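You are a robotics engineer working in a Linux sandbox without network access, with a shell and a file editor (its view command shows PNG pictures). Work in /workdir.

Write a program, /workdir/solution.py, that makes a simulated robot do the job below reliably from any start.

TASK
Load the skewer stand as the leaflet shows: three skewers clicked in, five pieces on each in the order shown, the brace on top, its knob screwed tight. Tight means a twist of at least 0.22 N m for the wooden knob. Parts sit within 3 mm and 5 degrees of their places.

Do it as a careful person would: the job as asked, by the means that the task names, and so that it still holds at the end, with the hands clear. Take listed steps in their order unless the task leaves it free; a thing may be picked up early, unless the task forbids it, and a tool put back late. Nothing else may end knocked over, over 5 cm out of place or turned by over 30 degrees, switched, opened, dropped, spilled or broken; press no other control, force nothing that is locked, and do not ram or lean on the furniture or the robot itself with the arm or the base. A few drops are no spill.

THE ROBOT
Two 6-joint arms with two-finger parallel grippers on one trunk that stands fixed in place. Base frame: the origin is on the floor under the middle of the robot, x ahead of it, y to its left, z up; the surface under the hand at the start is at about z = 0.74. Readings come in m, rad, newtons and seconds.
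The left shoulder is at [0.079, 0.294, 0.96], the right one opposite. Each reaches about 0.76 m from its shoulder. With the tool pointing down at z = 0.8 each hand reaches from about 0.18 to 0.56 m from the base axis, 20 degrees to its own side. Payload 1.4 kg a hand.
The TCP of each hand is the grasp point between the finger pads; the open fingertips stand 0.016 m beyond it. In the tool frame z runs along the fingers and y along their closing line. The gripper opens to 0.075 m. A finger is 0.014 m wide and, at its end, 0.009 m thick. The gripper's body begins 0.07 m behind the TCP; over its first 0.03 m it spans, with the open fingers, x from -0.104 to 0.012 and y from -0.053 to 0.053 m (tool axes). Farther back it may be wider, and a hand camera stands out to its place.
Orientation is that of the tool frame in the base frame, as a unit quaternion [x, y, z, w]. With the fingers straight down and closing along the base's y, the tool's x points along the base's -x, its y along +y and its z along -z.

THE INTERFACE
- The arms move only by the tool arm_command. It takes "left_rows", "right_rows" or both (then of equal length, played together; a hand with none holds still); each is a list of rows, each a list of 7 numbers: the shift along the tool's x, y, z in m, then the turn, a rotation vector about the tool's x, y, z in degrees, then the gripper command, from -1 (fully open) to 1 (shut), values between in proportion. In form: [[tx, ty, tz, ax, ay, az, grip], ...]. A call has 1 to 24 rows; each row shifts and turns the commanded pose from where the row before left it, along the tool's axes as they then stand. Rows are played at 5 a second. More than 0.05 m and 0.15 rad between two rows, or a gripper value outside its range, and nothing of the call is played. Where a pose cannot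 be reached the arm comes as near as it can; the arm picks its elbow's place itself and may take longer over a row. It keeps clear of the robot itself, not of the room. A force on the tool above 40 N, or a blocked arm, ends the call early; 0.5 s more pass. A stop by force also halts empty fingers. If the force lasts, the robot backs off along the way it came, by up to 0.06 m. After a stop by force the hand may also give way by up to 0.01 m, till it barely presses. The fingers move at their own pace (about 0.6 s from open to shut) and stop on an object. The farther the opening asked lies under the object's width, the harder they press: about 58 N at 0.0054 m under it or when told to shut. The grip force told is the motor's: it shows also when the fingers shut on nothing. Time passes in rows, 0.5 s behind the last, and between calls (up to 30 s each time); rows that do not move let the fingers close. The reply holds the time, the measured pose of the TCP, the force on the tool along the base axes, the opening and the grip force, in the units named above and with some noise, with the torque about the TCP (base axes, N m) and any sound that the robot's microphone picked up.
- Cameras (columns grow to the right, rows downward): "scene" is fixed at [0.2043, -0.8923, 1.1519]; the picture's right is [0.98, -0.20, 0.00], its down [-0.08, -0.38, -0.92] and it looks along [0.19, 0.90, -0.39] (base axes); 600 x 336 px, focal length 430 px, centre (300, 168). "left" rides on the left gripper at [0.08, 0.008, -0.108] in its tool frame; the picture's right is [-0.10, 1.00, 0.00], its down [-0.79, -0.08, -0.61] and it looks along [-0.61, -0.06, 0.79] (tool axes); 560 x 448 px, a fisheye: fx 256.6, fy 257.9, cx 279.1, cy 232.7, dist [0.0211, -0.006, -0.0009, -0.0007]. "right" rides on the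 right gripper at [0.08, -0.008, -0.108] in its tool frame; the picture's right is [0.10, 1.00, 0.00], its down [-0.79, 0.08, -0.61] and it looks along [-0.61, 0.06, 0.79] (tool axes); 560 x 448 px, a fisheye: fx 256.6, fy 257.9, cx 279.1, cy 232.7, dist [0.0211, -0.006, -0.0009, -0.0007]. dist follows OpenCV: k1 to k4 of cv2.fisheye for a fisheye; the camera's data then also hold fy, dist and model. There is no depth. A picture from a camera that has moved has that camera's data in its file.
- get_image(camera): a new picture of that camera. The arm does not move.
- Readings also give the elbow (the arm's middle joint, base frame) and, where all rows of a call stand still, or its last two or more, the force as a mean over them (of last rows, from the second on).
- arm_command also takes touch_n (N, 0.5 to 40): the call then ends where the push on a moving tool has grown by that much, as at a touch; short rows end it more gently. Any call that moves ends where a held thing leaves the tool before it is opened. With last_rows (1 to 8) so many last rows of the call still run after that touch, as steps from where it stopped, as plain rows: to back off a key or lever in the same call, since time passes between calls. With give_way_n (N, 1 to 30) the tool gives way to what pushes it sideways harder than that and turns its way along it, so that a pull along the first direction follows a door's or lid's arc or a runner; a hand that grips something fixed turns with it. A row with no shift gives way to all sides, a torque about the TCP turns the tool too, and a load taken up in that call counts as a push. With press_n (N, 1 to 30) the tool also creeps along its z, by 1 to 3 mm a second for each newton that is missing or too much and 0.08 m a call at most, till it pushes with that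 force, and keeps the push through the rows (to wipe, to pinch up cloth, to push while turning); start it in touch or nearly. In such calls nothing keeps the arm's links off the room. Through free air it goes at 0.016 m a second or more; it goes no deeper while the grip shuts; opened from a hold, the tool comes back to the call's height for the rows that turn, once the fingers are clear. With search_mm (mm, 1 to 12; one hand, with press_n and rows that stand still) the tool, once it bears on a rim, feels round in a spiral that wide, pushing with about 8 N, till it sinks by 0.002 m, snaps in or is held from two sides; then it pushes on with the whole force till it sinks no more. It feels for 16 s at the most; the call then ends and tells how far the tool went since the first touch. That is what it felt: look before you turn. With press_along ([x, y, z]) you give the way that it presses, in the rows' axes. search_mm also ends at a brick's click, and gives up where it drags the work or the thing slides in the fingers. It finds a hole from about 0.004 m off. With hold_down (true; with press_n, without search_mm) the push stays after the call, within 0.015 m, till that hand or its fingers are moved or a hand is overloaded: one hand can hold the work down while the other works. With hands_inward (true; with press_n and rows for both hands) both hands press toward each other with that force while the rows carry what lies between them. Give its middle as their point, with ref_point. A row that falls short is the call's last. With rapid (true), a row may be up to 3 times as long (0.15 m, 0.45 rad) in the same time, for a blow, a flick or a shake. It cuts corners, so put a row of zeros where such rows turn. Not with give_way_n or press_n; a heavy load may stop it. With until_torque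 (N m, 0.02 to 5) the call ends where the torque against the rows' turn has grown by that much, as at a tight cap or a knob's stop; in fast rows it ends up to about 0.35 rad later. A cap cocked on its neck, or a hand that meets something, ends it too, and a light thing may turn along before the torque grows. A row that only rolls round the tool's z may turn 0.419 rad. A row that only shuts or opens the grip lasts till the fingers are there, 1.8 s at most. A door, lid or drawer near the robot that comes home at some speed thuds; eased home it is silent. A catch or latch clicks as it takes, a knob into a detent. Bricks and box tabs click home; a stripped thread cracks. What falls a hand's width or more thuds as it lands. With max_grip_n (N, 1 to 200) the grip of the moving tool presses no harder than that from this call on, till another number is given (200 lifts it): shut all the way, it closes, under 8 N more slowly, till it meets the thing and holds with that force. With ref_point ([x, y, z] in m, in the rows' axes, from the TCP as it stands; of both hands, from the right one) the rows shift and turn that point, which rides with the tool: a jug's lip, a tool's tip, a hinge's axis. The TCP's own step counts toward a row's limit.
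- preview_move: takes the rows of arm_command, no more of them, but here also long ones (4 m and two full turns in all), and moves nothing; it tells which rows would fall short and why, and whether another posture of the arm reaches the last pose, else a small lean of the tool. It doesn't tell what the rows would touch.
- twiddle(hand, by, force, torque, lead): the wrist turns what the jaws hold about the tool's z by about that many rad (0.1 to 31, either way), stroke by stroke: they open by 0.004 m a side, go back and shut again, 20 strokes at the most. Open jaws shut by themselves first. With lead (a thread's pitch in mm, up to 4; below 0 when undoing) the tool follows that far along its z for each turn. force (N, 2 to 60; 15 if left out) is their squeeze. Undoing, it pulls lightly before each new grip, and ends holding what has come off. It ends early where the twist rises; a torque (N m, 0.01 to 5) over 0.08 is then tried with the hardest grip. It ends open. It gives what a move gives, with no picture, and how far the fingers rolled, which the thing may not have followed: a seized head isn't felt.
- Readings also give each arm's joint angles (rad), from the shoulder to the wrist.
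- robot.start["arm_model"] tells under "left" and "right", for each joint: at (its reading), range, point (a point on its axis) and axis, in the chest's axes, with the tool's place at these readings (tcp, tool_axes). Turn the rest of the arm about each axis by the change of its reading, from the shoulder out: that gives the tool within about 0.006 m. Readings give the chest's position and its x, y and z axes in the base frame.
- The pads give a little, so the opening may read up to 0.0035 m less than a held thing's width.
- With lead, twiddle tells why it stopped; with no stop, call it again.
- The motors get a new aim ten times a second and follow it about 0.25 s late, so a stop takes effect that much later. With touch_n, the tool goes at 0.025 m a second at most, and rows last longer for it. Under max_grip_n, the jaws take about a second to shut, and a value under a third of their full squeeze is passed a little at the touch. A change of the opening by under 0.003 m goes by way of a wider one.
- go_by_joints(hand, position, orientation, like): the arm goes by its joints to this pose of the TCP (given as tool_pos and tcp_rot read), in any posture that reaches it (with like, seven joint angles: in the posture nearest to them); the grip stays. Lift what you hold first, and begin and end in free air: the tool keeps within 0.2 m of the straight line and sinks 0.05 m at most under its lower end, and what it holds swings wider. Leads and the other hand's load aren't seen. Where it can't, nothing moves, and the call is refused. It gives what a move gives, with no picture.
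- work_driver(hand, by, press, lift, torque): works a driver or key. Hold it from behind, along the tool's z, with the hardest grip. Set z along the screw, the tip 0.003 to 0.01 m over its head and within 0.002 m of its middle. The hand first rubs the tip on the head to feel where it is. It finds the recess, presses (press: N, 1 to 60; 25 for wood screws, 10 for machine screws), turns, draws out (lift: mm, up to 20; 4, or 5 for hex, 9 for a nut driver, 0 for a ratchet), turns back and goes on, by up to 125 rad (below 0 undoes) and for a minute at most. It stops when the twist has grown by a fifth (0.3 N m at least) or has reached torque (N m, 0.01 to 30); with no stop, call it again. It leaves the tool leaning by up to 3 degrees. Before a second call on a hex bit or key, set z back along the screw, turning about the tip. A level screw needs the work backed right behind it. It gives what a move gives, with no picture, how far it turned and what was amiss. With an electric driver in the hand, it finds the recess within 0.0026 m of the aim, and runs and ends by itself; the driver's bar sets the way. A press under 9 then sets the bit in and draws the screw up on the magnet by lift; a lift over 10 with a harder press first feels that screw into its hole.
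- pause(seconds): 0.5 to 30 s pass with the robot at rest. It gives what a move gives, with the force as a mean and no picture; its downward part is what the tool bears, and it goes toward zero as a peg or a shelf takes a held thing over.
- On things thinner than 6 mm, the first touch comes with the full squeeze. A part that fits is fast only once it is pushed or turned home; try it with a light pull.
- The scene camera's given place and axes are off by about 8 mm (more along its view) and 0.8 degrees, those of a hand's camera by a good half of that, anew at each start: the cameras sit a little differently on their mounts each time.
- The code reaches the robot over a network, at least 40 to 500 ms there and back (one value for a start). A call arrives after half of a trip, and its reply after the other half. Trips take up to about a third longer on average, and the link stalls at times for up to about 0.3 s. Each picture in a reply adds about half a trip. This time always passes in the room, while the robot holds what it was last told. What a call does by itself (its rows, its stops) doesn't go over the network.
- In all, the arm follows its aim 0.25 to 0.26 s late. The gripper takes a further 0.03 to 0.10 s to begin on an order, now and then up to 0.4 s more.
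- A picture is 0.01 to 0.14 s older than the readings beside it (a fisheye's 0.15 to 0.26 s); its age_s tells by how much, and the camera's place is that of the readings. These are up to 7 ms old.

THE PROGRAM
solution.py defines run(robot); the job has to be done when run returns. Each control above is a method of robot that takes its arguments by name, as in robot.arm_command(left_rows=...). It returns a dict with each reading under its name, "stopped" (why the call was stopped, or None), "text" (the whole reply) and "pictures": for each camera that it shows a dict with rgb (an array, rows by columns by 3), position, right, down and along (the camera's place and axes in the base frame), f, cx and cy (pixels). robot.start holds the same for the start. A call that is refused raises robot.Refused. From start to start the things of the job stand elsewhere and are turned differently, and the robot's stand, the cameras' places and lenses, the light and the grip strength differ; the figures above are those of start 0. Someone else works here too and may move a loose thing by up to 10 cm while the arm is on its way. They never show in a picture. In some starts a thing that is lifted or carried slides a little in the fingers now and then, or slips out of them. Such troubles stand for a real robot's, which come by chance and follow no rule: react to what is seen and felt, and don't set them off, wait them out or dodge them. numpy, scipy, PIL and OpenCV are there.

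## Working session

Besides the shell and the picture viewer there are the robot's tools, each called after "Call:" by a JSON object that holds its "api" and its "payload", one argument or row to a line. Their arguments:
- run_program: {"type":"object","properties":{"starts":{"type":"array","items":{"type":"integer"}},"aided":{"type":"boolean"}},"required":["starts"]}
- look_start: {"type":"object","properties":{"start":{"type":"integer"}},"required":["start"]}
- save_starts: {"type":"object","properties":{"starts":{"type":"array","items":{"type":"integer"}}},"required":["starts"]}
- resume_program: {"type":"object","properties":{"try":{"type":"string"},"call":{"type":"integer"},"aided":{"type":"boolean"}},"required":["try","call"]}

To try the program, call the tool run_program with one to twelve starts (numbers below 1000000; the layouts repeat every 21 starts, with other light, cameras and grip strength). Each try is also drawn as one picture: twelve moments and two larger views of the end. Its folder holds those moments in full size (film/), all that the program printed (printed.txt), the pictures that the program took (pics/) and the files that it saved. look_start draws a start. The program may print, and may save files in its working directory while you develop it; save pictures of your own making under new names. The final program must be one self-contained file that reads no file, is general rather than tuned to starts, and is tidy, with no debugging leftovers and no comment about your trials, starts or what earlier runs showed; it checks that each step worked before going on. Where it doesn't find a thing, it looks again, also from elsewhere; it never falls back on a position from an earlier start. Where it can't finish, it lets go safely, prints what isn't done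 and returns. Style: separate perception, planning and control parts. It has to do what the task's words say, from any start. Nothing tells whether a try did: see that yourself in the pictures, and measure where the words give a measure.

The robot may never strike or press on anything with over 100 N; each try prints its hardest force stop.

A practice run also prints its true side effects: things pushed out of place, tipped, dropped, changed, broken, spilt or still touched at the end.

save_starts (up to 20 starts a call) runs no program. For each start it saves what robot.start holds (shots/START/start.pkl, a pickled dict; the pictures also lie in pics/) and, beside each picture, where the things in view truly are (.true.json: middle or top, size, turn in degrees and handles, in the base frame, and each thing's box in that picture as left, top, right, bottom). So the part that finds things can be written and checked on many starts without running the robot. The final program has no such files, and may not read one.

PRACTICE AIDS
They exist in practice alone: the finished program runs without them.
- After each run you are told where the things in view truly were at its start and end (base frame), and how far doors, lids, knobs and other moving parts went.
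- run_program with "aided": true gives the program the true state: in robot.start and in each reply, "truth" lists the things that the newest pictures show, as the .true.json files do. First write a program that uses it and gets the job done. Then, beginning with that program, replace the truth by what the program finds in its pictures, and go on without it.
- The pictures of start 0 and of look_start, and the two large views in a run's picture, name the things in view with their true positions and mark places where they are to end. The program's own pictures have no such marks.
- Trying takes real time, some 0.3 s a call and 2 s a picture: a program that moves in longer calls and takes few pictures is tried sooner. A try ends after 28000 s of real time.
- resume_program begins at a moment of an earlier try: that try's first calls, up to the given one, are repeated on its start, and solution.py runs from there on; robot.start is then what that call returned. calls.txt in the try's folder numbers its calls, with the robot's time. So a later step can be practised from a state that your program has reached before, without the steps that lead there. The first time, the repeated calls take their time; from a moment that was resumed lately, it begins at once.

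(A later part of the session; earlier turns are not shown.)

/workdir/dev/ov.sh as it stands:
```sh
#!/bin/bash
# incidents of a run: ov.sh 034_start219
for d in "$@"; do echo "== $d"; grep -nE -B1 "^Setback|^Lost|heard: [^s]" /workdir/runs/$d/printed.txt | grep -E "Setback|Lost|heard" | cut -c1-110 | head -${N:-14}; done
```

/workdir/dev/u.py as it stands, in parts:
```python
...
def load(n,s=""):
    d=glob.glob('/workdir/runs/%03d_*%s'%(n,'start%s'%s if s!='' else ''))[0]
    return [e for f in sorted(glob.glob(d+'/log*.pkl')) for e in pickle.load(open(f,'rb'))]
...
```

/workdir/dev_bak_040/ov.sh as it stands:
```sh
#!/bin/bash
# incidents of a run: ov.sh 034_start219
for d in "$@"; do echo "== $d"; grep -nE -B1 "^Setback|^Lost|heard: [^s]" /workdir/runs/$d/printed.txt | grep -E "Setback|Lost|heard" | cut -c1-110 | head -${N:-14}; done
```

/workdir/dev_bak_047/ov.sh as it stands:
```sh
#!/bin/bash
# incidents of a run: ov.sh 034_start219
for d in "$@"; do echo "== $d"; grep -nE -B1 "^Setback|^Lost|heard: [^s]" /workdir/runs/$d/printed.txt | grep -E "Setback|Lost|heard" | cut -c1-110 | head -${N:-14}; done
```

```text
truly, at the start (base frame, m): skewer stand middle [0.365, -0.12, 0.831], turned -90.0 degrees; three-armed brace middle [0.307, -0.516, 0.753], turned -16.0 degrees; red onion piece middle [0.417, 0.28, 0.749], turned 132.0 degrees; red onion piece middle [0.498, 0.298, 0.749], turned -90.0 degrees; red onion piece middle [0.254, 0.149, 0.759], turned -78.0 degrees; pork cube middle [0.561, 0.262, 0.753], turned 130.0 degrees; pork cube middle [0.526, -0.068, 0.753], turned 154.0 degrees; pork cube middle [0.217, -0.023, 0.753], turned 171.0 degrees; pickle chunk middle [0.201, 0.245, 0.749], turned 21.0 degrees; pickle chunk middle [0.569, 0.192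, 0.749], turned 89.0 degrees; pickle chunk middle [0.338, 0.269, 0.754], turned -146.0 degrees; smoked sausage chunk middle [0.246, 0.3, 0.751], turned -113.0 degrees; smoked sausage chunk middle [0.52, 0.177, 0.761], turned 164.0 degrees; smoked sausage chunk middle [0.428, 0.026, 0.751], turned 105.0 degrees; pineapple chunk middle [0.488, 0.123, 0.76], turned -141.0 degrees; pineapple chunk middle [0.261, 0.206, 0.76], turned -94.0 degrees
truly, at the end (base frame, m): skewer stand middle [0.365, -0.12, 0.831], turned -90.0 degrees; three-armed brace middle [0.373, -0.106, 0.902], turned 150.0 degrees; red onion piece middle [0.301, -0.119, 0.779], turned -177.0 degrees; red onion piece middle [0.398, -0.064, 0.779], turned -173.0 degrees; red onion piece middle [0.397, -0.176, 0.779], turned -171.0 degrees; pork cube middle [0.301, -0.12, 0.802], turned 77.0 degrees; pork cube middle [0.397, -0.066, 0.802], turned 137.0 degrees; pork cube middle [0.397, -0.176, 0.802], turned 91.0 degrees; pickle chunk middle [0.3, -0.12, 0.825], turned -56.0 degrees; pickle chunk middle [0.397, -0.176, 0.825], turned 15.0 degrees; pickle chunk middle [0.396, -0.064, 0.825], turned 107.0 degrees; smoked sausage chunk middle [0.397, -0.063, 0.846], turned -78.0 degrees; smoked sausage chunk middle [0.301, -0.119, 0.846], turned 112.0 degrees; smoked sausage chunk middle [0.396, -0.175, 0.846], turned 3.0 degrees; pineapple chunk middle [0.397, -0.063, 0.867], turned -135.0 degrees; pineapple chunk middle [0.396, -0.175, 0.867], turned -149.0 degrees
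77] [-1.02 -0.32 -0.59] agree 0.69
[455 865s] knob right [ 546.7  -469.06  766.51] to [ 360.64 -117.88  944.  ] cost 0.18 tilt 18 hold 18
    ways ['1: 0.83', '1: 0.83', '1: 0.83', '66: 0.68', '1: 0.84']
    examine [-2.21 -2.92  0.49] tilt 1 agree 0.83
    at [-0.07  1.13 -1.16] [-0.06 -0.21  0.16] agree 0.81
    short [-2.71  0.36  0.42] [-1.9 -0.4  0.4]
    gap 33.3 held [ 0.49 -0.98  0.02]
    in hand [-1.03  0.1   1.11] [ 0.56 -0.45 -1.71] agree 0.80
    stand [0.12 2.23 1.42] [ 0.18 -0.09  0.08] agree 0.81
    miss [0.09 1.23] height 22.0 lean 0.1
      aim [1.63 0.65] twist 0.0 height 5.2
      aim [0.91 0.24] twist 0.0 height 5.3
    in hand [-0.54  0.07  0.22] [ -0.27 -26.11  -1.75] agree 0.82
    stand [-0.3   1.44  0.67] [-0.02 -0.04 -0.08] agree 0.77
    miss [0.79 1.06] height 6.7 lean 0.7
      aim [0.79 1.06] twist 0.0 height 6.7
      aim [ 0.35 -0.23] twist 0.0 height 6.9
    dipped 1.8 off [-0.11  1.26] F [-1.4 -0.3 -0.4]
    thread: below mouth 1.8 then 4.8 [-0.9 -1.9 -1.9]
    stand [4.02 1.47 1.51] [ 0.4  -0.65  0.02] agree 0.68
    shows 0.9017117
    stand [1.85 1.38 2.23] [ 0.21 -0.41 -0.17] agree 0.54
[479] tighten right angle 3.49 tilt 0 [ 361.04 -117.25  946.22]
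    stroke [ 360.93 -117.09  210.97] F [-0.9 -1.   0.8] M [ 0.1  -0.36  0.05]
    stroke [ 360.73 -116.03  205.15] F [-0.7  0.1  0.2] M [ 0.26 -0.49  0.04]
    stroke [ 360.02 -115.11  204.87] F [ 0.8  0.2 -0.2] M [ 0.07 -0.01  0.08]
    stroke [ 360.37 -116.21  203.8 ] F [1.5 2.1 1.1] M [-0.05  0.29  0.06]
    stroke [ 360.28 -115.33  203.7 ] F [-0.9  0.4  0.8] M [ 0.15 -0.34  0.02]
    stroke [ 360.99 -116.33  204.14] F [ 0.3 -0.1 -0.9] M [ 0.11 -0.3   0.04]
    stroke [ 360.87 -116.36  202.14] F [0.3 0.9 0.3] M [-0.02  0.04  0.06]
    stroke [ 360.86 -115.6   201.23] F [-1.4  0.   0.6] M [ 0.23 -0.58  0.05]
    stroke [ 360.76 -115.66  201.82] F [-1.1  0.1  0.3] M [ 0.19 -0.58  0.04]
    stroke [ 360.73 -116.05  199.31] F [ 0.6 -0.1 -0.3] M [ 0.09 -0.25  0.09]
    > 542 stopped in row 14 (right hand): the torque grew by the amount asked; the commanded pose is now the measured on
    stroke [ 358.65 -120.46  198.29] F [0.1 1.1 0.5] M [-0.25 -0.31 -0.04]
      twist 0.06 [-0.16 -0.16  0.02] az 137.6
      twist 0.16 [-0.04 -0.01  0.12] az 137.5
      twist 0.25 [ 0.   -0.01  0.21] az 137.3
      twist 0.34 [0.08 0.01 0.3 ] az 137.1
      twist 0.37 [0.12 0.19 0.33] az 136.4
      twist 0.53 [0.17 0.24 0.49] az 136.0
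The stand is loaded and its knob is tight.
peak MB 399

start 518: the program ran to its end; ended at 1201 s after 729 calls; force stops 0; side effects: skewer knob on the floor; picture: runs/048_start518/film.png
truly, at the start (base frame, m): skewer stand middle [0.427, -0.112, 0.831], turned -90.0 degrees; three-armed brace middle [0.376, -0.421, 0.773], turned -84.0 degrees; red onion piece middle [0.296, 0.292, 0.749], turned 52.0 degrees; red onion piece middle [0.637, 0.266, 0.749], turned -24.0 degrees; red onion piece middle [0.416, 0.298, 0.749], turned 90.0 degrees; pork cube middle [0.431, 0.11, 0.763], turned 3.0 degrees; pork cube middle [0.551, 0.074, 0.763], turned -158.0 degrees; pork cube middle [0.243, 0.024, 0.753], turned 5.0 degrees; pickle chunk middle [0.431, 0.226, 0.759], turned -129.0 degrees; pickle chunk middle [0.501, 0.302, 0.749], turned 96.0 degrees; pickle chunk middle [0.368, 0.233, 0.759], turned 52.0 degrees; smoked sausage chunk middle [0.615, 0.182, 0.751], turned -56.0 degrees; smoked sausage chunk middle [0.644, 0.124, 0.751], turned -99.0 degrees; smoked sausage chunk middle [0.566, -0.03, 0.751], turned 99.0 degrees; pineapple chunk middle [0.478, 0.057, 0.76], turned 92.0 degrees; pineapple chunk middle [0.351, 0.307, 0.75], turned -83.0 degrees
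truly, at the end (base frame, m): skewer stand middle [0.427, -0.112, 0.831], turned -90.0 degrees; three-armed brace middle [0.411, -0.112, 0.902], turned -89.0 degrees; red onion piece middle [0.459, -0.168, 0.779], turned 18.0 degrees; red onion piece middle [0.362, -0.111, 0.779], turned -57.0 degrees; red onion piece middle [0.458, -0.056, 0.779], turned 62.0 degrees; pork cube middle [0.458, -0.168, 0.802], turned -16.0 degrees; pork cube middle [0.458, -0.057, 0.802], turned 136.0 degrees; pork cube middle [0.363, -0.114, 0.802], turned 130.0 degrees; pickle chunk middle [0.362, -0.111, 0.825], turned 159.0 degrees; pickle chunk middle [0.459, -0.056, 0.825], turned 45.0 degrees; pickle chunk middle [0.458, -0.168, 0.825], turned 25.0 degrees; smoked sausage chunk middle [0.363, -0.114, 0.846], turned -126.0 degrees; smoked sausage chunk middle [0.458, -0.056, 0.846], turned -112.0 degrees; smoked sausage chunk middle [0.46, -0.167, 0.846], turned 60.0 degrees; pineapple chunk middle [0.459, -0.168, 0.867], turned 105.0 degrees; pineapple chunk middle [0.363, -0.112, 0.867], turned -136.0 degrees
, 0.41, 0.41, 0.4, 0.34, 0.33, 0.32, 0.31]
    new knob [ 620.2  -381.7   766.72] tilt 0 score 0.79 1
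search 589 11 {'skewer': 0, 'onion': 0, 'pork': 0, 'pickle': 0, 'sausage': 0, 'pineapple': 0, 'brace': 0, 'knob': 1}
[589 966s] knob right [ 620.2  -381.7   766.72] to [ 431.72 -112.11  943.95] cost 2.48 tilt 32 hold 32
    ways ['5: 0.48', '8: 0.40', '67: 0.60', '9: 0.42', '35: 0.50']
    examine [22.7  -0.85 -6.64] tilt 67 agree 0.60
Setback with the knob: it lies otherwise than it seemed
[591 978s] knob right [ 642.89 -382.54  760.08] to [ 313.27 -261.73  767.  ] cost 1.32 tilt 49 hold -20
    at [ 0.61  2.12 -1.86] [-0.15 -0.11 -0.03] agree 0.00
    short [ 4.02  0.7  -0.75] [-1.5 -0.4 -0.1]
    gap 30.1 held [1.91 0.11 0.08]
Setback with the knob: it slipped out of the jaws
    > 617 heard: thud, thud, thud
    follow stand [-0.88 -0.07 -0.  ] [0.41, 0.32, 0.33, 0.34, 0.41, 0.41, 0.41, 0.34, 0.32, 0.3, 0.31]
search 628 12 {'skewer': 0, 'onion': 0, 'pork': 0, 'pickle': 0, 'sausage': 0, 'pineapple': 0, 'brace': 0, 'knob': 0}
Setback with the knob: it isn't to be seen
    follow stand [-1.08  0.46 -0.  ] [0.41, 0.28, 0.3, 0.31, 0.4, 0.41, 0.4, 0.31, 0.3, 0.29, 0.28]
search 653 12 {'skewer': 0, 'onion': 0, 'pork': 0, 'pickle': 0, 'sausage': 0, 'pineapple': 0, 'brace': 0, 'knob': 0}
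Setback with the knob: it isn't to be seen
    follow stand [-0.15  0.63 -0.  ] [0.4, 0.31, 0.31, 0.34, 0.4, 0.4, 0.4, 0.33, 0.32, 0.3, 0.3]
search 677 11 {'skewer': 0, 'onion': 0, 'pork': 0, 'pickle': 0, 'sausage': 0, 'pineapple': 0, 'brace': 0, 'knob': 0}
Setback with the knob: it isn't to be seen
    follow stand [-0.86  0.35 -0.  ] [0.42, 0.31, 0.33, 0.34, 0.42, 0.42, 0.42, 0.34, 0.32, 0.31, 0.31]
search 703 12 {'skewer': 0, 'onion': 0, 'pork': 0, 'pickle': 0, 'sausage': 0, 'pineapple': 0, 'brace': 0, 'knob': 0}
Setback with the knob: it isn't to be seen
    follow stand [-0.84  0.16 -0.  ] [0.39, 0.29, 0.29, 0.31, 0.39, 0.39, 0.37, 0.3, 0.3, 0.29, 0.28]
search 728 12 {'skewer': 0, 'onion': 0, 'pork': 0, 'pickle': 0, 'sausage': 0, 'pineapple': 0, 'brace': 0, 'knob': 0}
Traceback (most recent call last):
  File "solution.py", line 2638, in run
    job.work()
    ~~~~~~~~^^
  File "solution.py", line 2219, in work
    self.load_stand()
    ~~~~~~~~~~~~~~~^^
  File "solution.py", line 2229, in load_stand
    raise Setback(f"no {kind.name} is to be had")
<run_path>.Setback: no knob is to be had
Giving up: no knob is to be had
Not done: 1 x knob, tightening the knob
peak MB 399

start 519: the program ran to its end; ended at 1010 s after 535 calls; force stops 0; side effects: none; picture: runs/048_start519/film.png
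truly, at the start (base frame, m): skewer stand middle [0.415, -0.12, 0.831], turned -90.0 degrees; three-armed brace middle [0.362, -0.565, 0.75], turned -9.0 degrees; red onion piece middle [0.451, 0.027, 0.749], turned 142.0 degrees; red onion piece middle [0.444, 0.184, 0.759], turned 172.0 degrees; red onion piece middle [0.3, 0.306, 0.749], turned -120.0 degrees; pork cube middle [0.412, 0.281, 0.755], turned -23.0 degrees; pork cube middle [0.565, -0.182, 0.753], turned -126.0 degrees; pork cube middle [0.653, 0.137, 0.753], turned -9.0 degrees; pickle chunk middle [0.631, 0.238, 0.749], turned 51.0 degrees; pickle chunk middle [0.53, 0.224, 0.759], turned 93.0 degrees; pickle chunk middle [0.573, 0.05, 0.759], turned -150.0 degrees; smoked sausage chunk middle [0.572, -0.129, 0.751], turned -179.0 degrees; smoked sausage chunk middle [0.512, 0.028, 0.756], turned 101.0 degrees; smoked sausage chunk middle [0.326, 0.246, 0.761], turned -125.0 degrees; pineapple chunk middle [0.249, 0.202, 0.75], turned -60.0 degrees; pineapple chunk middle [0.511, 0.311, 0.75], turned 57.0 degrees
truly, at the end (base frame, m): skewer stand middle [0.415, -0.12, 0.831], turned -90.0 degrees; three-armed brace middle [0.422, -0.134, 0.902], turned 30.0 degrees; red onion piece middle [0.35, -0.121, 0.779], turned -154.0 degrees; red onion piece middle [0.446, -0.175, 0.779], turned 147.0 degrees; red onion piece middle [0.446, -0.064, 0.779], turned -179.0 degrees; pork cube middle [0.35, -0.121, 0.802], turned 105.0 degrees; pork cube middle [0.446, -0.175, 0.802], turned 136.0 degrees; pork cube middle [0.448, -0.065, 0.802], turned -32.0 degrees; pickle chunk middle [0.447, -0.064, 0.825], turned 14.0 degrees; pickle chunk middle [0.352, -0.121, 0.825], turned 24.0 degrees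; pickle chunk middle [0.446, -0.175, 0.825], turned -179.0 degrees; smoked sausage chunk middle [0.446, -0.175, 0.846], turned 166.0 degrees; smoked sausage chunk middle [0.35, -0.12, 0.846], turned 100.0 degrees; smoked sausage chunk middle [0.447, -0.064, 0.846], turned -117.0 degrees; pineapple chunk middle [0.446, -0.176, 0.867], turned -166.0 degrees; pineapple chunk middle [0.351, -0.119, 0.867], turned 30.0 degrees
81
    at [0.47 2.58 2.84] [1.11 0.66 0.26] agree 0.70
    short [-0.86  1.69 -1.65] [-2.  -0.3  0.3]
    gap 33.9 held [ 1.08 -0.29 -1.21]
    in hand [-1.02  0.2   0.95] [-1.03 24.55  0.93] agree 0.91
    stand [-0.61  3.73  1.28] [ 0.31 -0.16  0.42] agree 0.70
    miss [-0.45  0.88] height 19.8 lean 1.4
      aim [0.72 0.31] twist 0.0 height 10.0
    in hand [-0.57  0.07  0.2 ] [-0.19 -0.48  1.15] agree 0.87
    stand [-1.59  3.47  0.37] [0.3  0.01 0.29] agree 0.67
    miss [0.78 1.17] height 11.5 lean 0.5
      aim [0.78 1.17] twist 0.0 height 11.5
      aim [-1.02 -0.76] twist 0.0 height 12.6
      aim [0.08 1.34] twist 0.0 height 11.5
      aim [-0.03  0.36] twist 0.0 height 12.0
    dipped 4.5 off [0.54 0.34] F [ 0.  -1.1 -0.6]
    thread: below mouth 4.5 then 5.4 [-0.7 -1.4 -0.5]
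    stand [2.93 1.01 2.01] [ 0.32 -0.74  0.6 ] agree 0.63
    shows 0.9244566
    stand [-0.13  3.53  1.9 ] [ 0.35 -0.41  0.27] agree 0.52
[456] tighten right angle 3.49 tilt 5 [ 400.03 -113.56  945.9 ]
    stroke [ 401.98 -114.33  209.32] F [0.3 1.1 2. ] M [-0.04 -0.06  0.03]
    stroke [ 401.67 -114.53  203.88] F [4.8 1.8 0.1] M [-0.09  0.31  0.05]
    stroke [ 402.07 -116.41  203.58] F [ 3.   0.4 -0.4] M [ 0.02 -0.02  0.01]
    stroke [ 402.3  -115.46  203.8 ] F [ 3.3  1.  -0.2] M [-0.09  0.15  0.04]
    stroke [ 402.42 -115.6   202.52] F [1.  0.7 0.8] M [ 0.04 -0.06  0.04]
    stroke [ 402.18 -115.73  202.24] F [ 1.3 -0.1  1.4] M [ 0.   -0.03  0.08]
    stroke [ 402.32 -115.46  201.53] F [2.7 1.1 0.1] M [-0.03  0.05  0.06]
    stroke [ 401.82 -115.03  200.53] F [2.1 0.9 0.4] M [-0.02  0.03  0.07]
    stroke [ 401.91 -115.66  198.68] F [4.1 1.9 0.3] M [-0.21  0.54  0.02]
    stroke [ 402.39 -115.54  200.36] F [2.  0.6 0.9] M [0.01 0.02 0.04]
    > 519 stopped in row 11 (right hand): the torque grew by the amount asked; the commanded pose is now the measured on
    stroke [ 402.45 -114.8   198.78] F [-1.3  1.3  1.4] M [-0.12 -0.34 -0.06]
      twist 0.10 [-0.1  -0.32  0.04] az 155.6
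      twist 0.17 [-0.04 -0.21  0.11] az 155.5
      twist 0.21 [0.07 0.16 0.15] az 155.0
      twist 0.25 [0.01 0.06 0.19] az 154.3
      twist 0.25 [-0.03  0.05  0.19] az 153.6
      twist 0.30 [ 0.01 -0.06  0.24] az 152.8
      twist 0.29 [0.06 0.25 0.23] az 152.1
      twist 0.38 [0.14 0.39 0.32] az 151.4
      twist 0.36 [-0.04  0.07  0.3 ] az 150.2
      twist 0.38 [0.13 0.35 0.32] az 149.5
      twist 0.40 [0.14 0.26 0.34] az 148.6
The stand is loaded and its knob is tight.
peak MB 399

start 520: the program ran to its end; ended at 1038 s after 578 calls; force stops 0; side effects: none; picture: runs/048_start520/film.png
truly, at the start (base frame, m): skewer stand middle [0.413, -0.118, 0.831], turned -91.0 degrees; three-armed brace middle [0.339, -0.378, 0.773], turned -99.0 degrees; red onion piece middle [0.503, 0.165, 0.759], turned 98.0 degrees; red onion piece middle [0.474, 0.036, 0.757], turned 46.0 degrees; red onion piece middle [0.503, 0.226, 0.759], turned 153.0 degrees; pork cube middle [0.367, 0.267, 0.759], turned -64.0 degrees; pork cube middle [0.546, 0.053, 0.763], turned -123.0 degrees; pork cube middle [0.553, -0.014, 0.753], turned 2.0 degrees; pickle chunk middle [0.276, 0.273, 0.749], turned -110.0 degrees; pickle chunk middle [0.641, 0.255, 0.749], turned 62.0 degrees; pickle chunk middle [0.505, 0.293, 0.749], turned 66.0 degrees; smoked sausage chunk middle [0.431, 0.201, 0.761], turned -35.0 degrees; smoked sausage chunk middle [0.347, 0.188, 0.761], turned -68.0 degrees; smoked sausage chunk middle [0.447, 0.315, 0.751], turned -78.0 degrees; pineapple chunk middle [0.631, 0.173, 0.75], turned 102.0 degrees; pineapple chunk middle [0.244, 0.188, 0.75], turned -153.0 degrees
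truly, at the end (base frame, m): skewer stand middle [0.413, -0.118, 0.831], turned -91.0 degrees; three-armed brace middle [0.396, -0.118, 0.902], turned -91.0 degrees; red onion piece middle [0.349, -0.116, 0.779], turned 120.0 degrees; red onion piece middle [0.442, -0.175, 0.779], turned 65.0 degrees; red onion piece middle [0.446, -0.065, 0.779], turned 134.0 degrees; pork cube middle [0.447, -0.064, 0.802], turned -121.0 degrees; pork cube middle [0.35, -0.117, 0.802], turned -120.0 degrees; pork cube middle [0.442, -0.174, 0.802], turned -47.0 degrees; pickle chunk middle [0.442, -0.174, 0.825], turned -152.0 degrees; pickle chunk middle [0.446, -0.064, 0.825], turned 14.0 degrees; pickle chunk middle [0.348, -0.116, 0.825], turned -8.0 degrees; smoked sausage chunk middle [0.35, -0.116, 0.846], turned -97.0 degrees; smoked sausage chunk middle [0.443, -0.175, 0.846], turned -107.0 degrees; smoked sausage chunk middle [0.445, -0.063, 0.846], turned -123.0 degrees; pineapple chunk middle [0.444, -0.175, 0.867], turned 39.0 degrees; pineapple chunk middle [0.35, -0.117, 0.867], turned 12.0 degrees
height 11.2
      aim [ 0.27 -0.51] twist 0.0 height 12.1
    dipped 2.9 off [-0.26  1.47] F [-1.1 -0.5 -0.9]
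    thread: below mouth 2.9 then 5.6 [-0.5 -0.7 -1. ]
    stand [ 0.21 -1.59  1.15] [-0.37 -0.19  0.34] agree 0.67
    shows 0.71053165
    stand [-1.    4.79  1.76] [ 0.49 -0.16  0.13] agree 0.57
[486] tighten right angle 3.49 tilt 5 [ 407.49 -112.16  945.75]
    stroke [ 407.74 -114.58  203.48] F [ 0.5  0.7 -2.6] M [-0.1   0.27  0.02]
    stroke [ 409.1  -115.29  204.1 ] F [4.5 1.8 0.2] M [-0.25  0.58  0.05]
    stroke [ 408.37 -114.68  203.34] F [3.6 1.6 2. ] M [-0.22  0.62  0.08]
    stroke [ 408.66 -114.25  202.14] F [ 1.5  2.1 -0.6] M [0.   0.04 0.03]
    stroke [ 408.33 -113.49  201.45] F [2.1 0.3 0.5] M [-0.04  0.09  0.06]
    stroke [ 408.12 -114.52  200.06] F [1.1 0.4 0.6] M [ 0.06 -0.08  0.06]
    > 525 stopped in row 3 (right hand): the torque grew by the amount asked; the commanded pose is now the measured one
    stroke [ 409.98 -114.33  201.63] F [-1.3 -1.4  1. ] M [ 0.54 -0.71  0.01]
      twist 0.01 [ 0.25 -0.37  0.02] az -144.4
      twist 0.04 [ 0.03 -0.08  0.05] az -145.1
      twist 0.02 [-0.03 -0.01  0.03] az -145.8
      twist 0.06 [-0.08  0.1   0.07] az -146.9
      twist 0.04 [-0.2   0.29  0.05] az -147.8
      twist 0.06 [-0.02  0.    0.07] az -149.0
      twist 0.02 [-0.06  0.11  0.03] az -149.6
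      twist 0.01 [-0.18  0.33  0.02] az -150.7
      twist 0.04 [-0.1   0.13  0.05] az -152.0
      twist 0.03 [-0.32  0.61  0.04] az -152.6
      twist 0.06 [-0.03  0.04  0.07] az -153.8
      twist 0.03 [-0.05  0.19  0.04] az -154.6
    stroke [ 408.81 -115.85  198.99] F [4.2 1.5 1.9] M [-0.32  0.63  0.06]
    stroke [ 408.17 -113.65  199.67] F [ 2.5  0.1 -0.5] M [-0.14  0.4   0.01]
    stroke [ 408.25 -113.88  198.95] F [ 1.4 -0.4  0.5] M [0.   0.07 0.06]
    stroke [ 408.14 -113.65  198.04] F [ 0.2  0.5 -1.7] M [ 0.09 -0.29  0.05]
    > 565 stopped in row 9 (right hand): the torque grew by the amount asked; the commanded pose is now the measured one
    stroke [ 409.   -113.85  197.03] F [-1.4 -0.5  1.8] M [ 0.   -0.28 -0.1 ]
      twist 0.15 [ 0.   -0.23  0.05] az 170.0
      twist 0.17 [-0.07 -0.09  0.07] az 169.7
      twist 0.28 [-0.01  0.07  0.18] az 169.4
      twist 0.36 [0.02 0.19 0.26] az 168.7
      twist 0.33 [0.03 0.4  0.23] az 168.3
      twist 0.40 [0.08 0.22 0.3 ] az 167.2
      twist 0.40 [0.   0.06 0.3 ] az 166.2
      twist 0.44 [0.06 0.4  0.34] az 165.7
The stand is loaded and its knob is tight.
peak MB 400

start 521: the program ran to its end; ended at 1227 s after 735 calls; force stops 0; side effects: none; picture: runs/048_start521/film.png
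truly, at the start (base frame, m): skewer stand middle [0.465, -0.07, 0.831], turned -90.0 degrees; three-armed brace middle [0.407, -0.389, 0.773], turned -69.0 degrees; red onion piece middle [0.416, 0.135, 0.759], turned -91.0 degrees; red onion piece middle [0.59, 0.293, 0.759], turned 21.0 degrees; red onion piece middle [0.297, 0.252, 0.749], turned 103.0 degrees; pork cube middle [0.671, 0.216, 0.753], turned 31.0 degrees; pork cube middle [0.663, 0.328, 0.753], turned 31.0 degrees; pork cube middle [0.302, 0.029, 0.753], turned 35.0 degrees; pickle chunk middle [0.443, 0.348, 0.749], turned -25.0 degrees; pickle chunk middle [0.626, -0.075, 0.749], turned 113.0 degrees; pickle chunk middle [0.55, 0.194, 0.759], turned 154.0 degrees; smoked sausage chunk middle [0.526, 0.348, 0.751], turned -16.0 degrees; smoked sausage chunk middle [0.365, 0.292, 0.761], turned -7.0 degrees; smoked sausage chunk middle [0.578, 0.079, 0.756], turned -174.0 degrees; pineapple chunk middle [0.338, 0.342, 0.75], turned -106.0 degrees; pineapple chunk middle [0.617, -0.008, 0.75], turned -136.0 degrees
truly, at the end (base frame, m): skewer stand middle [0.407, -0.094, 0.831], turned -89.0 degrees; three-armed brace middle [0.415, -0.108, 0.902], turned 31.0 degrees; red onion piece middle [0.44, -0.149, 0.779], turned -121.0 degrees; red onion piece middle [0.439, -0.038, 0.779], turned -4.0 degrees; red onion piece middle [0.343, -0.094, 0.779], turned -2.0 degrees; pork cube middle [0.439, -0.038, 0.802], turned -34.0 degrees; pork cube middle [0.343, -0.095, 0.802], turned -59.0 degrees; pork cube middle [0.439, -0.149, 0.802], turned -16.0 degrees; pickle chunk middle [0.438, -0.038, 0.825], turned -79.0 degrees; pickle chunk middle [0.438, -0.148, 0.825], turned 67.0 degrees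; pickle chunk middle [0.343, -0.094, 0.825], turned 100.0 degrees; smoked sausage chunk middle [0.343, -0.095, 0.846], turned -100.0 degrees; smoked sausage chunk middle [0.437, -0.038, 0.846], turned -45.0 degrees; smoked sausage chunk middle [0.438, -0.149, 0.846], turned -159.0 degrees; pineapple chunk middle [0.343, -0.093, 0.867], turned 119.0 degrees; pineapple chunk middle [0.437, -0.037, 0.867], turned -134.0 degrees
[ 1.93 -0.79  1.19]
    in hand [ 0.38  0.48 -4.87] [0.16 7.51 2.2 ] agree 0.72
    stand [-2.27  3.46  1.87] [0.54 0.2  0.07] agree 0.61
    miss [0.7  2.59] height 25.8 lean 4.6
      aim [-1.13  0.77] twist 0.0 height 7.1
      aim [-0.72  1.61] twist 0.0 height 7.1
      aim [-1.21  0.28] twist 0.0 height 8.5
      aim [0.8  0.08] twist 0.0 height 8.4
    in hand [-1.82  1.02 -0.29] [-0.02 -0.32  1.6 ] agree 0.77
    stand [-1.86  3.74  1.06] [0.45 0.18 0.31] agree 0.62
    miss [ 0.81 -1.63] height 6.3 lean 3.4
      aim [-0.66  1.67] twist 0.0 height 7.2
      aim [-1.96 -0.27] twist 0.0 height 7.3
      aim [ 0.32 -0.57] twist 0.0 height 4.9
    in hand [-2.03  0.94  0.28] [-0.15 -0.13  1.24] agree 0.74
    stand [-2.16  2.99  1.08] [0.49 0.32 0.33] agree 0.58
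    miss [ 0.23 -1.81] height 4.5 lean 0.4
      aim [ 0.23 -1.81] twist 0.0 height 4.5
      aim [0.96 0.54] twist 0.0 height 3.9
      aim [-1.72 -0.66] twist 0.0 height 3.3
      aim [-0.32 -0.03] twist 0.0 height 7.7
    dipped 2.4 off [0.38 0.52] F [0.4 0.4 0.9]
    thread: below mouth 2.4 then 4.9 [ 0.3 -1.1 -1.2]
    stand [ 2.98 -1.59  3.1 ] [-0.15 -0.54  0.53] agree 0.64
    shows 0.800713
    stand [-4.22 -0.35  1.69] [-0.    0.45  0.5 ] agree 0.61
[662] tighten right angle 3.49 tilt 5 [397.76 -95.38 945.69]
    stroke [397.71 -93.55 206.17] F [2.5 1.4 2. ] M [-0.15  0.11  0.07]
    stroke [397.53 -93.76 204.01] F [3.3 2.2 0.1] M [-0.12  0.16  0.04]
    stroke [397.76 -94.06 203.53] F [3.9 2.2 1.6] M [-0.28  0.64  0.06]
    stroke [397.9  -94.76 202.97] F [3.4 1.8 1.7] M [-0.21  0.26  0.04]
    stroke [397.41 -94.2  202.19] F [2.  2.9 0.3] M [-0.23  0.34  0.03]
    stroke [397.44 -94.58 202.1 ] F [ 0.7  2.4 -0.7] M [-0.04  0.04  0.05]
    stroke [397.77 -93.98 201.92] F [1.1 1.4 0.7] M [-0.03 -0.03  0.05]
    stroke [397.02 -93.85 200.47] F [4.  2.4 1.5] M [-0.21  0.34  0.09]
    stroke [397.67 -93.13 199.31] F [2.3 1.5 0.6] M [-0.12  0.25  0.06]
    stroke [397.94 -95.13 198.98] F [3.5 2.2 0.1] M [-0.13  0.35  0.05]
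    > 725 stopped in row 13 (right hand): the torque grew by the amount asked; the commanded pose is now the measured on
    stroke [397.22 -98.56 198.29] F [0.2 0.5 0. ] M [-0.13 -0.12 -0.04]
      twist 0.10 [-0.05 -0.14  0.06] az 146.8
      twist 0.16 [-0.05 -0.05  0.12] az 146.7
      twist 0.25 [-0.05 -0.09  0.21] az 146.5
      twist 0.32 [0.09 0.03 0.28] az 145.9
      twist 0.45 [-0.01  0.03  0.41] az 145.4
The stand is loaded and its knob is tight.
peak MB 412
```

```bash
cd /workdir/dev; N=20 ./ov.sh $(cd ../runs; ls -d 048_*); grep -E "^\[|Setback|survey|search|heard|left the tool|leant|set down|new knob" ../runs/048_start518/printed.txt | tail -32 | cut -c1-200; cat t72.py | head -30
```

```text
== 048_start500
430:Setback with the knob: it sits askew in the jaws
433:Setback with the knob: it slipped out of the jaws
445:Setback with the knob: the stand doesn't show as it should
== 048_start504
397:Setback with the pineapple: it slipped out of the jaws
== 048_start512
395:Setback with the sausage: it lies otherwise than it seemed
== 048_start513
108:Setback with the onion: the stand doesn't show as it should
292:Setback with the pickle: it lies otherwise than it seemed
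336:Setback with the sausage: it isn't where it was
359:Setback with the sausage: it lies otherwise than it seemed
== 048_start514
105:Setback with the onion: it lies otherwise than it seemed
129:Setback with the onion: it lies otherwise than it seemed
== 048_start515
92:Setback with the onion: it isn't where it was
133:Setback with the onion: it isn't to be seen
270:Setback with the pickle: it lies otherwise than it seemed
== 048_start516
== 048_start517
274:Setback with the pickle: out of reach
== 048_start518
174:Setback with the pork: it isn't where it was
426:Setback with the knob: there is no way to take it
433:Setback with the knob: it lies otherwise than it seemed
434:Setback with the knob: there is no way to take it
437:Setback with the knob: there is no way to take it
444:Setback with the knob: it lies otherwise than it seemed
445:Setback with the knob: there is no way to take it
449:Setback with the knob: there is no way to take it
456:Setback with the knob: it lies otherwise than it seemed
457:Setback with the knob: there is no way to take it
464:Setback with the knob: it lies otherwise than it seemed
469:Setback with the knob: it slipped out of the jaws
470:    > 617 heard: thud, thud, thud
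473:Setback with the knob: it isn't to be seen
476:Setback with the knob: it isn't to be seen
479:Setback with the knob: it isn't to be seen
482:Setback with the knob: it isn't to be seen
== 048_start519
83:Setback with the onion: it isn't where it was
185:Setback with the pork: it isn't where it was
190:Setback with the pork: it lies otherwise than it seemed
194:Setback with the pork: it lies otherwise than it seemed
198:Setback with the pork: it lies otherwise than it seemed
== 048_start520
87:Setback with the onion: it lies otherwise than it seemed
129:Setback with the onion: it lies otherwise than it seemed
260:Setback with the pickle: it lies otherwise than it seemed
== 048_start521
466:Setback with the pineapple: it lies otherwise than it seemed
493:    > 519 heard: thud
495:Setback with the brace: it slipped out of the jaws
506:Setback with the brace: it slipped out of the jaws
538:Setback with the knob: it sits askew in the jaws
Setback with the knob: there is no way to take it
    new knob [ 621.28 -381.38  766.85] tilt 0 score 0.75 1
search 510 11 {'skewer': 0, 'onion': 0, 'pork': 0, 'pickle': 0, 'sausage': 0, 'pineapple': 0, 'brace': 0, 'knob': 1}
[510 831s] knob right [ 621.28 -381.38  766.85] to [ 431.51 -112.46  943.97] cost 0.46 tilt 32 hold 32
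Setback with the knob: it lies otherwise than it seemed
Setback with the knob: there is no way to take it
    new knob [ 648.12 -381.77  747.81] tilt 180 score 0.75 2
search 538 12 {'skewer': 0, 'onion': 0, 'pork': 0, 'pickle': 0, 'sausage': 0, 'pineapple': 0, 'brace': 0, 'knob': 1}
Setback with the knob: there is no way to take it
    new knob [ 617.19 -375.37  766.7 ] tilt 0 score 0.78 1
search 563 12 {'skewer': 0, 'onion': 0, 'pork': 0, 'pickle': 0, 'sausage': 0, 'pineapple': 0, 'brace': 0, 'knob': 1}
[563 920s] knob right [ 617.19 -375.37  766.7 ] to [ 431.   -112.96  943.96] cost 1.47 tilt 32 hold 32
Setback with the knob: it lies otherwise than it seemed
Setback with the knob: there is no way to take it
    new knob [ 620.2  -381.7   766.72] tilt 0 score 0.79 1
search 589 11 {'skewer': 0, 'onion': 0, 'pork': 0, 'pickle': 0, 'sausage': 0, 'pineapple': 0, 'brace': 0, 'knob': 1}
[589 966s] knob right [ 620.2  -381.7   766.72] to [ 431.72 -112.11  943.95] cost 2.48 tilt 32 hold 32
Setback with the knob: it lies otherwise than it seemed
[591 978s] knob right [ 642.89 -382.54  760.08] to [ 313.27 -261.73  767.  ] cost 1.32 tilt 49 hold -20
Setback with the knob: it slipped out of the jaws
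    > 617 heard: thud, thud, thud
search 628 12 {'skewer': 0, 'onion': 0, 'pork': 0, 'pickle': 0, 'sausage': 0, 'pineapple': 0, 'brace': 0, 'knob': 0}
Setback with the knob: it isn't to be seen
search 653 12 {'skewer': 0, 'onion': 0, 'pork': 0, 'pickle': 0, 'sausage': 0, 'pineapple': 0, 'brace': 0, 'knob': 0}
Setback with the knob: it isn't to be seen
search 677 11 {'skewer': 0, 'onion': 0, 'pork': 0, 'pickle': 0, 'sausage': 0, 'pineapple': 0, 'brace': 0, 'knob': 0}
Setback with the knob: it isn't to be seen
search 703 12 {'skewer': 0, 'onion': 0, 'pork': 0, 'pickle': 0, 'sausage': 0, 'pineapple': 0, 'brace': 0, 'knob': 0}
Setback with the knob: it isn't to be seen
search 728 12 {'skewer': 0, 'onion': 0, 'pork': 0, 'pickle': 0, 'sausage': 0, 'pineapple': 0, 'brace': 0, 'knob': 0}
    raise Setback(f"no {kind.name} is to be had")
<run_path>.Setback: no knob is to be had
from off import *
import sys
ims=[];lab=[]
for run,s,calls in eval(sys.argv[1]):
    log=load(run,s);P=[i for i,(n,k,r) in enumerate(log) if n=='get_image']
    for c in calls:
        c=min(i for i in P if i>=c)
        job,h,v=viewat(log,c);items=[]
        for t in job.scene.loose:
            if t.kind.skin and norm(t.pose.p-v.pose.p)<0.3: items.append((silhouette(v,t.pose,t.kind.body)[1],(0,255,255)))
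        ims.append(draw(v,items,k=1));lab.append('%d %d %s'%(s,c,log[c][1]['tag']))
sheet(ims,'a',3,lab)
```

```bash
cd /workdir/dev; sed -n 415,470p ../runs/048_start518/printed.txt | cut -c1-170; python t72.py "[(48,518,[511,564,590,592,594,596])]"; ls ../runs/048_start518 | head -30; tail -c 600 ../runs/048_start518/calls.txt
```

```text
    stand [-0.95 -0.85  0.8 ] [-0.04  0.39 -0.08] agree 0.89
    miss [0.73 0.61] height 7.4 lean 0.4
      aim [0.73 0.61] twist 0.1 height 7.4
      aim [ 1.1  -0.13] twist -0.0 height 7.4
      aim [-1.28  0.56] twist 0.1 height 7.7
      aim [0.58 0.89] twist 0.0 height 7.5
      aim [-0.35  0.48] twist 0.1 height 7.8
    dipped 2.6 off [ 1.22 -0.46] F [-0.3 -0.1 -1.7]
    lowered 27.1 of 31.5 off [0.89 1.02] F [ 0.  -0.4  0.1] gap 28.8
    stand [-1.4   0.38  1.33] [-0.1   0.49 -0.07] agree 0.59
    shows [-0.38  0.07 -0.35] [-0.87  0.7   0.08] agree 0.55
Setback with the knob: there is no way to take it
    follow stand [-1.03  0.89 -0.  ] [0.42, 0.32, 0.33, 0.34, 0.42, 0.42, 0.42, 0.34, 0.32, 0.32, 0.32]
    new knob [ 617.22 -379.45  766.65] tilt 0 score 0.86 1
search 458 12 {'skewer': 0, 'onion': 0, 'pork': 0, 'pickle': 0, 'sausage': 0, 'pineapple': 0, 'brace': 0, 'knob': 1}
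[458 741s] knob right [ 617.22 -379.45  766.65] to [ 431.35 -112.99  943.99] cost 0.43 tilt 25 hold 25
    ways ['4: 0.40', '3: 0.39', '101: 0.59', '2: 0.47', '28: 0.51']
    examine [18.45 -0.94 -8.59] tilt 101 agree 0.59
Setback with the knob: it lies otherwise than it seemed
Setback with the knob: there is no way to take it
    follow stand [-0.8   0.34 -0.  ] [0.38, 0.28, 0.29, 0.3, 0.37, 0.38, 0.38, 0.29, 0.29, 0.28, 0.27]
search 486 12 {'skewer': 0, 'onion': 0, 'pork': 0, 'pickle': 0, 'sausage': 0, 'pineapple': 0, 'brace': 0, 'knob': 1}
Setback with the knob: there is no way to take it
    follow stand [-0.24  0.62 -0.  ] [0.37, 0.28, 0.29, 0.32, 0.37, 0.38, 0.38, 0.31, 0.3, 0.29, 0.28]
    new knob [ 621.28 -381.38  766.85] tilt 0 score 0.75 1
search 510 11 {'skewer': 0, 'onion': 0, 'pork': 0, 'pickle': 0, 'sausage': 0, 'pineapple': 0, 'brace': 0, 'knob': 1}
[510 831s] knob right [ 621.28 -381.38  766.85] to [ 431.51 -112.46  943.97] cost 0.46 tilt 32 hold 32
    ways ['4: 0.37', '4: 0.41', '175: 0.80', '106: 0.53', '174: 0.46']
    examine [ 26.67  -3.03 -20.45] tilt 175 agree 0.80
Setback with the knob: it lies otherwise than it seemed
Setback with the knob: there is no way to take it
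    follow stand [-0.46  0.64 -0.  ] [0.4, 0.3, 0.31, 0.32, 0.4, 0.4, 0.39, 0.33, 0.31, 0.29, 0.3]
    new knob [ 648.12 -381.77  747.81] tilt 180 score 0.75 2
search 538 12 {'skewer': 0, 'onion': 0, 'pork': 0, 'pickle': 0, 'sausage': 0, 'pineapple': 0, 'brace': 0, 'knob': 1}
Setback with the knob: there is no way to take it
    follow stand [-1.35  0.2  -0.  ] [0.42, 0.29, 0.31, 0.32, 0.41, 0.42, 0.41, 0.31, 0.31, 0.3, 0.29]
    new knob [ 617.19 -375.37  766.7 ] tilt 0 score 0.78 1
search 563 12 {'skewer': 0, 'onion': 0, 'pork': 0, 'pickle': 0, 'sausage': 0, 'pineapple': 0, 'brace': 0, 'knob': 1}
[563 920s] knob right [ 617.19 -375.37  766.7 ] to [ 431.   -112.96  943.96] cost 1.47 tilt 32 hold 32
    ways ['9: 0.23', '4: 0.47', '178: 0.80', '68: 0.62', '175: 0.44']
    examine [ 31.29  -6.74 -20.3 ] tilt 178 agree 0.80
Setback with the knob: it lies otherwise than it seemed
Setback with the knob: there is no way to take it
    follow stand [-0.01  1.12 -0.  ] [0.41, 0.32, 0.33, 0.34, 0.41, 0.41, 0.4, 0.34, 0.33, 0.32, 0.31]
    new knob [ 620.2  -381.7   766.72] tilt 0 score 0.79 1
search 589 11 {'skewer': 0, 'onion': 0, 'pork': 0, 'pickle': 0, 'sausage': 0, 'pineapple': 0, 'brace': 0, 'knob': 1}
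[589 966s] knob right [ 620.2  -381.7   766.72] to [ 431.72 -112.11  943.95] cost 2.48 tilt 32 hold 32
    ways ['5: 0.48', '8: 0.40', '67: 0.60', '9: 0.42', '35: 0.50']
    examine [22.7  -0.85 -6.64] tilt 67 agree 0.60
Setback with the knob: it lies otherwise than it seemed
[591 978s] knob right [ 642.89 -382.54  760.08] to [ 313.27 -261.73  767.  ] cost 1.32 tilt 49 hold -20
    at [ 0.61  2.12 -1.86] [-0.15 -0.11 -0.03] agree 0.00
    short [ 4.02  0.7  -0.75] [-1.5 -0.4 -0.1]
    gap 30.1 held [1.91 0.11 0.08]
Setback with the knob: it slipped out of the jaws
    > 617 heard: thud, thud, thud
calls.txt
film
film.png
log_00.pkl
log_01.pkl
log_02.pkl
log_03.pkl
log_04.pkl
log_05.pkl
log_06.pkl
log_07.pkl
log_08.pkl
log_09.pkl
log_10.pkl
pics
printed.txt
solution.py
05 1160.7 s get_image
706 1162.9 s arm_command
707 1163.0 s get_image
708 1165.0 s arm_command
709 1165.2 s get_image
710 1167.4 s arm_command
711 1167.5 s get_image
712 1169.7 s arm_command
713 1169.8 s get_image
714 1171.8 s arm_command
715 1172.0 s get_image
716 1175.6 s arm_command
717 1177.5 s arm_command
718 1177.6 s get_image
719 1179.7 s arm_command
720 1179.8 s get_image
721 1182.4 s arm_command
722 1182.6 s get_image
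723 1185.0 s arm_command
724 1185.1 s get_image
725 1187.3 s arm_command
726 1187.5 s get_image
727 1190.3 s arm_command
728 1190.4 s get_image
729 1201.1 s arm_command
```

View /workdir/v/a.png

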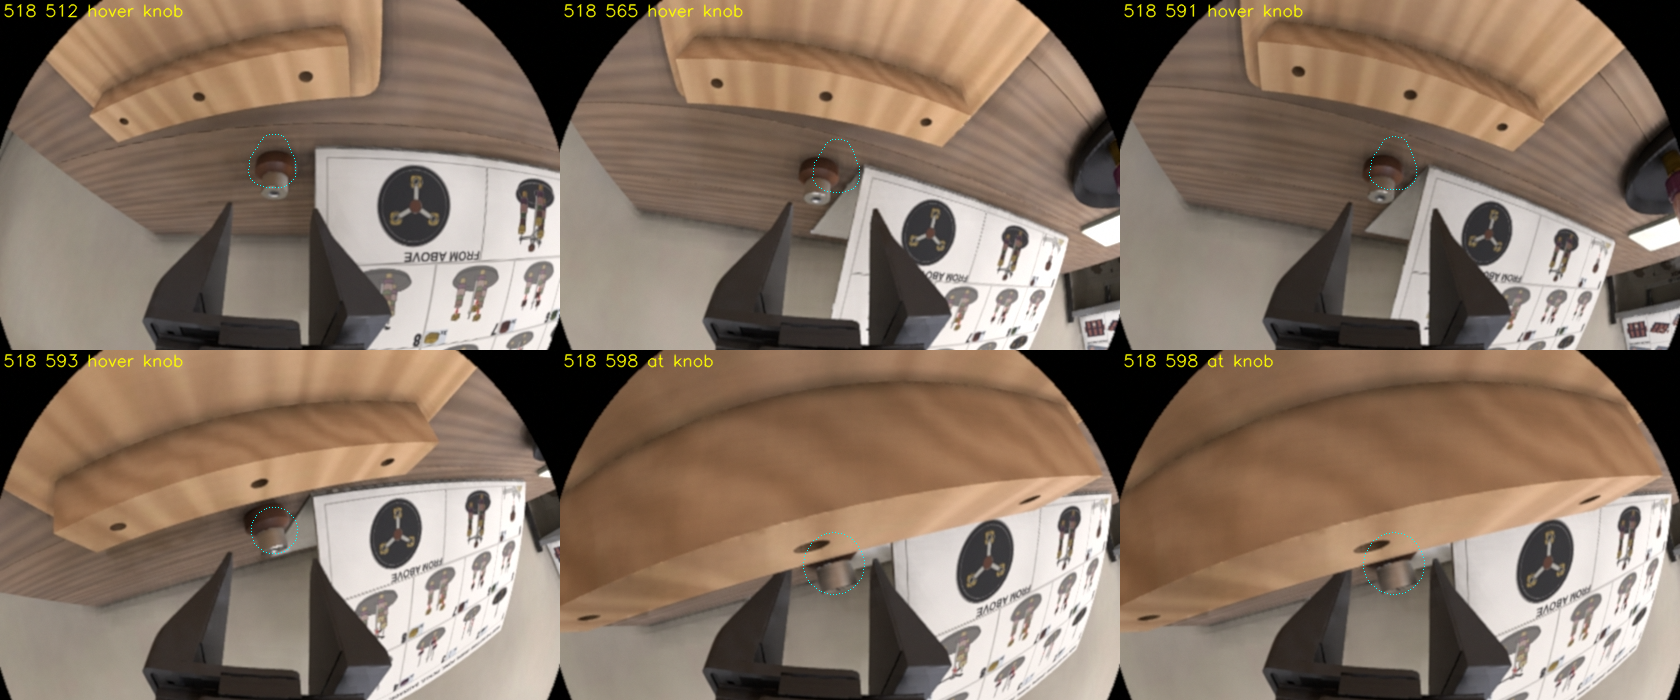

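```bash
cd /workdir/dev; grep -n "knob" ../runs/048_start518/printed.txt | head -8 | cut -c1-170; for d in ../runs/*_start{14,35,56,224,308}; do echo $d; grep -hE "knob" $d/printed.txt | grep -E "^\[|new knob" | head -3 | cut -c1-170; done; ls ../shots | head -80 | tr '\n' ' '
```

```text
17:    new knob [ 634.59 -382.21  758.06] tilt 101 score 0.73 2
18:survey 24 stand [ 431.71 -112.77  740.  ] {'skewer': 3, 'onion': 3, 'pork': 3, 'pickle': 3, 'sausage': 3, 'pineapple': 3, 'brace': 1, 'knob': 1}
426:Setback with the knob: there is no way to take it
428:    new knob [ 617.22 -379.45  766.65] tilt 0 score 0.86 1
429:search 458 12 {'skewer': 0, 'onion': 0, 'pork': 0, 'pickle': 0, 'sausage': 0, 'pineapple': 0, 'brace': 0, 'knob': 1}
430:[458 741s] knob right [ 617.22 -379.45  766.65] to [ 431.35 -112.99  943.99] cost 0.43 tilt 25 hold 25
433:Setback with the knob: it lies otherwise than it seemed
434:Setback with the knob: there is no way to take it
../runs/008_start14
../runs/046_start14
    new knob [ 643.27 -382.91  747.56] tilt 163 score 0.59 4
    new knob [ 644.55 -382.95  746.86] tilt 180 score 0.65 4
    new knob [ 645.98 -381.63  747.46] tilt 180 score 0.66 4
../runs/*_start35
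../runs/020_start56
    new knob [ 648.4  -382.45  747.32] tilt 166 score 0.74
[403 798s] knob right [ 648.4  -382.45  747.32] to [358.06  85.64 768.08] cost 6.91 tilt 38 hold -38
[417 831s] knob right [358.06  85.64 769.01] to [488.27 158.27 777.  ] cost 2.74 tilt 24 hold 50
../runs/*_start224
../runs/040_start308
    new knob [ 640.88 -378.77  757.59] tilt 67 score 0.61 4
    new knob [ 638.58 -380.85  745.2 ] tilt 180 score 0.58 3
[450 802s] knob right [ 638.58 -380.85  745.2 ] to [ 345.64 -376.53  768.08] cost 4.08 tilt 38 hold -38
0 1 10 100 101 102 103 104 105 106 107 108 109 11 110 111 112 113 114 115 116 117 118 119 12 120 121 122 123 124 125 126 127 128 129 13 130 131 132 133 134 135 136 137 138 139 14 140 141 142 143 144 145 146 147 148 149 15 150 151 152 153 154 155 156 157 158 16 17 18 19 2 20 21 22 23 24 25 26 27 grep: ../runs/*_start35/printed.txt: No such file or directory
grep: ../runs/*_start224/printed.txt: No such file or directory
```

```bash
cd /workdir/dev; python - <<'E'
import json,glob
seen={}
for d in sorted(glob.glob('../shots/*'),key=lambda d:int(d.split('/')[-1])):
    s=int(d.split('/')[-1])
    for f in glob.glob(d+'/pics/*.true.json'):
        j=json.load(open(f)); j=j if isinstance(j,list) else j.get('things',j)
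        for t in j:
            if 'knob' in str(t.get('name','')): seen.setdefault(s%21,{})[s]=t
for l in sorted(seen):
    print(l,[(s,t.get('middle'),t.get('size')) for s,t in list(seen[l].items())[:2]])
E
```

```text
(no output)
```

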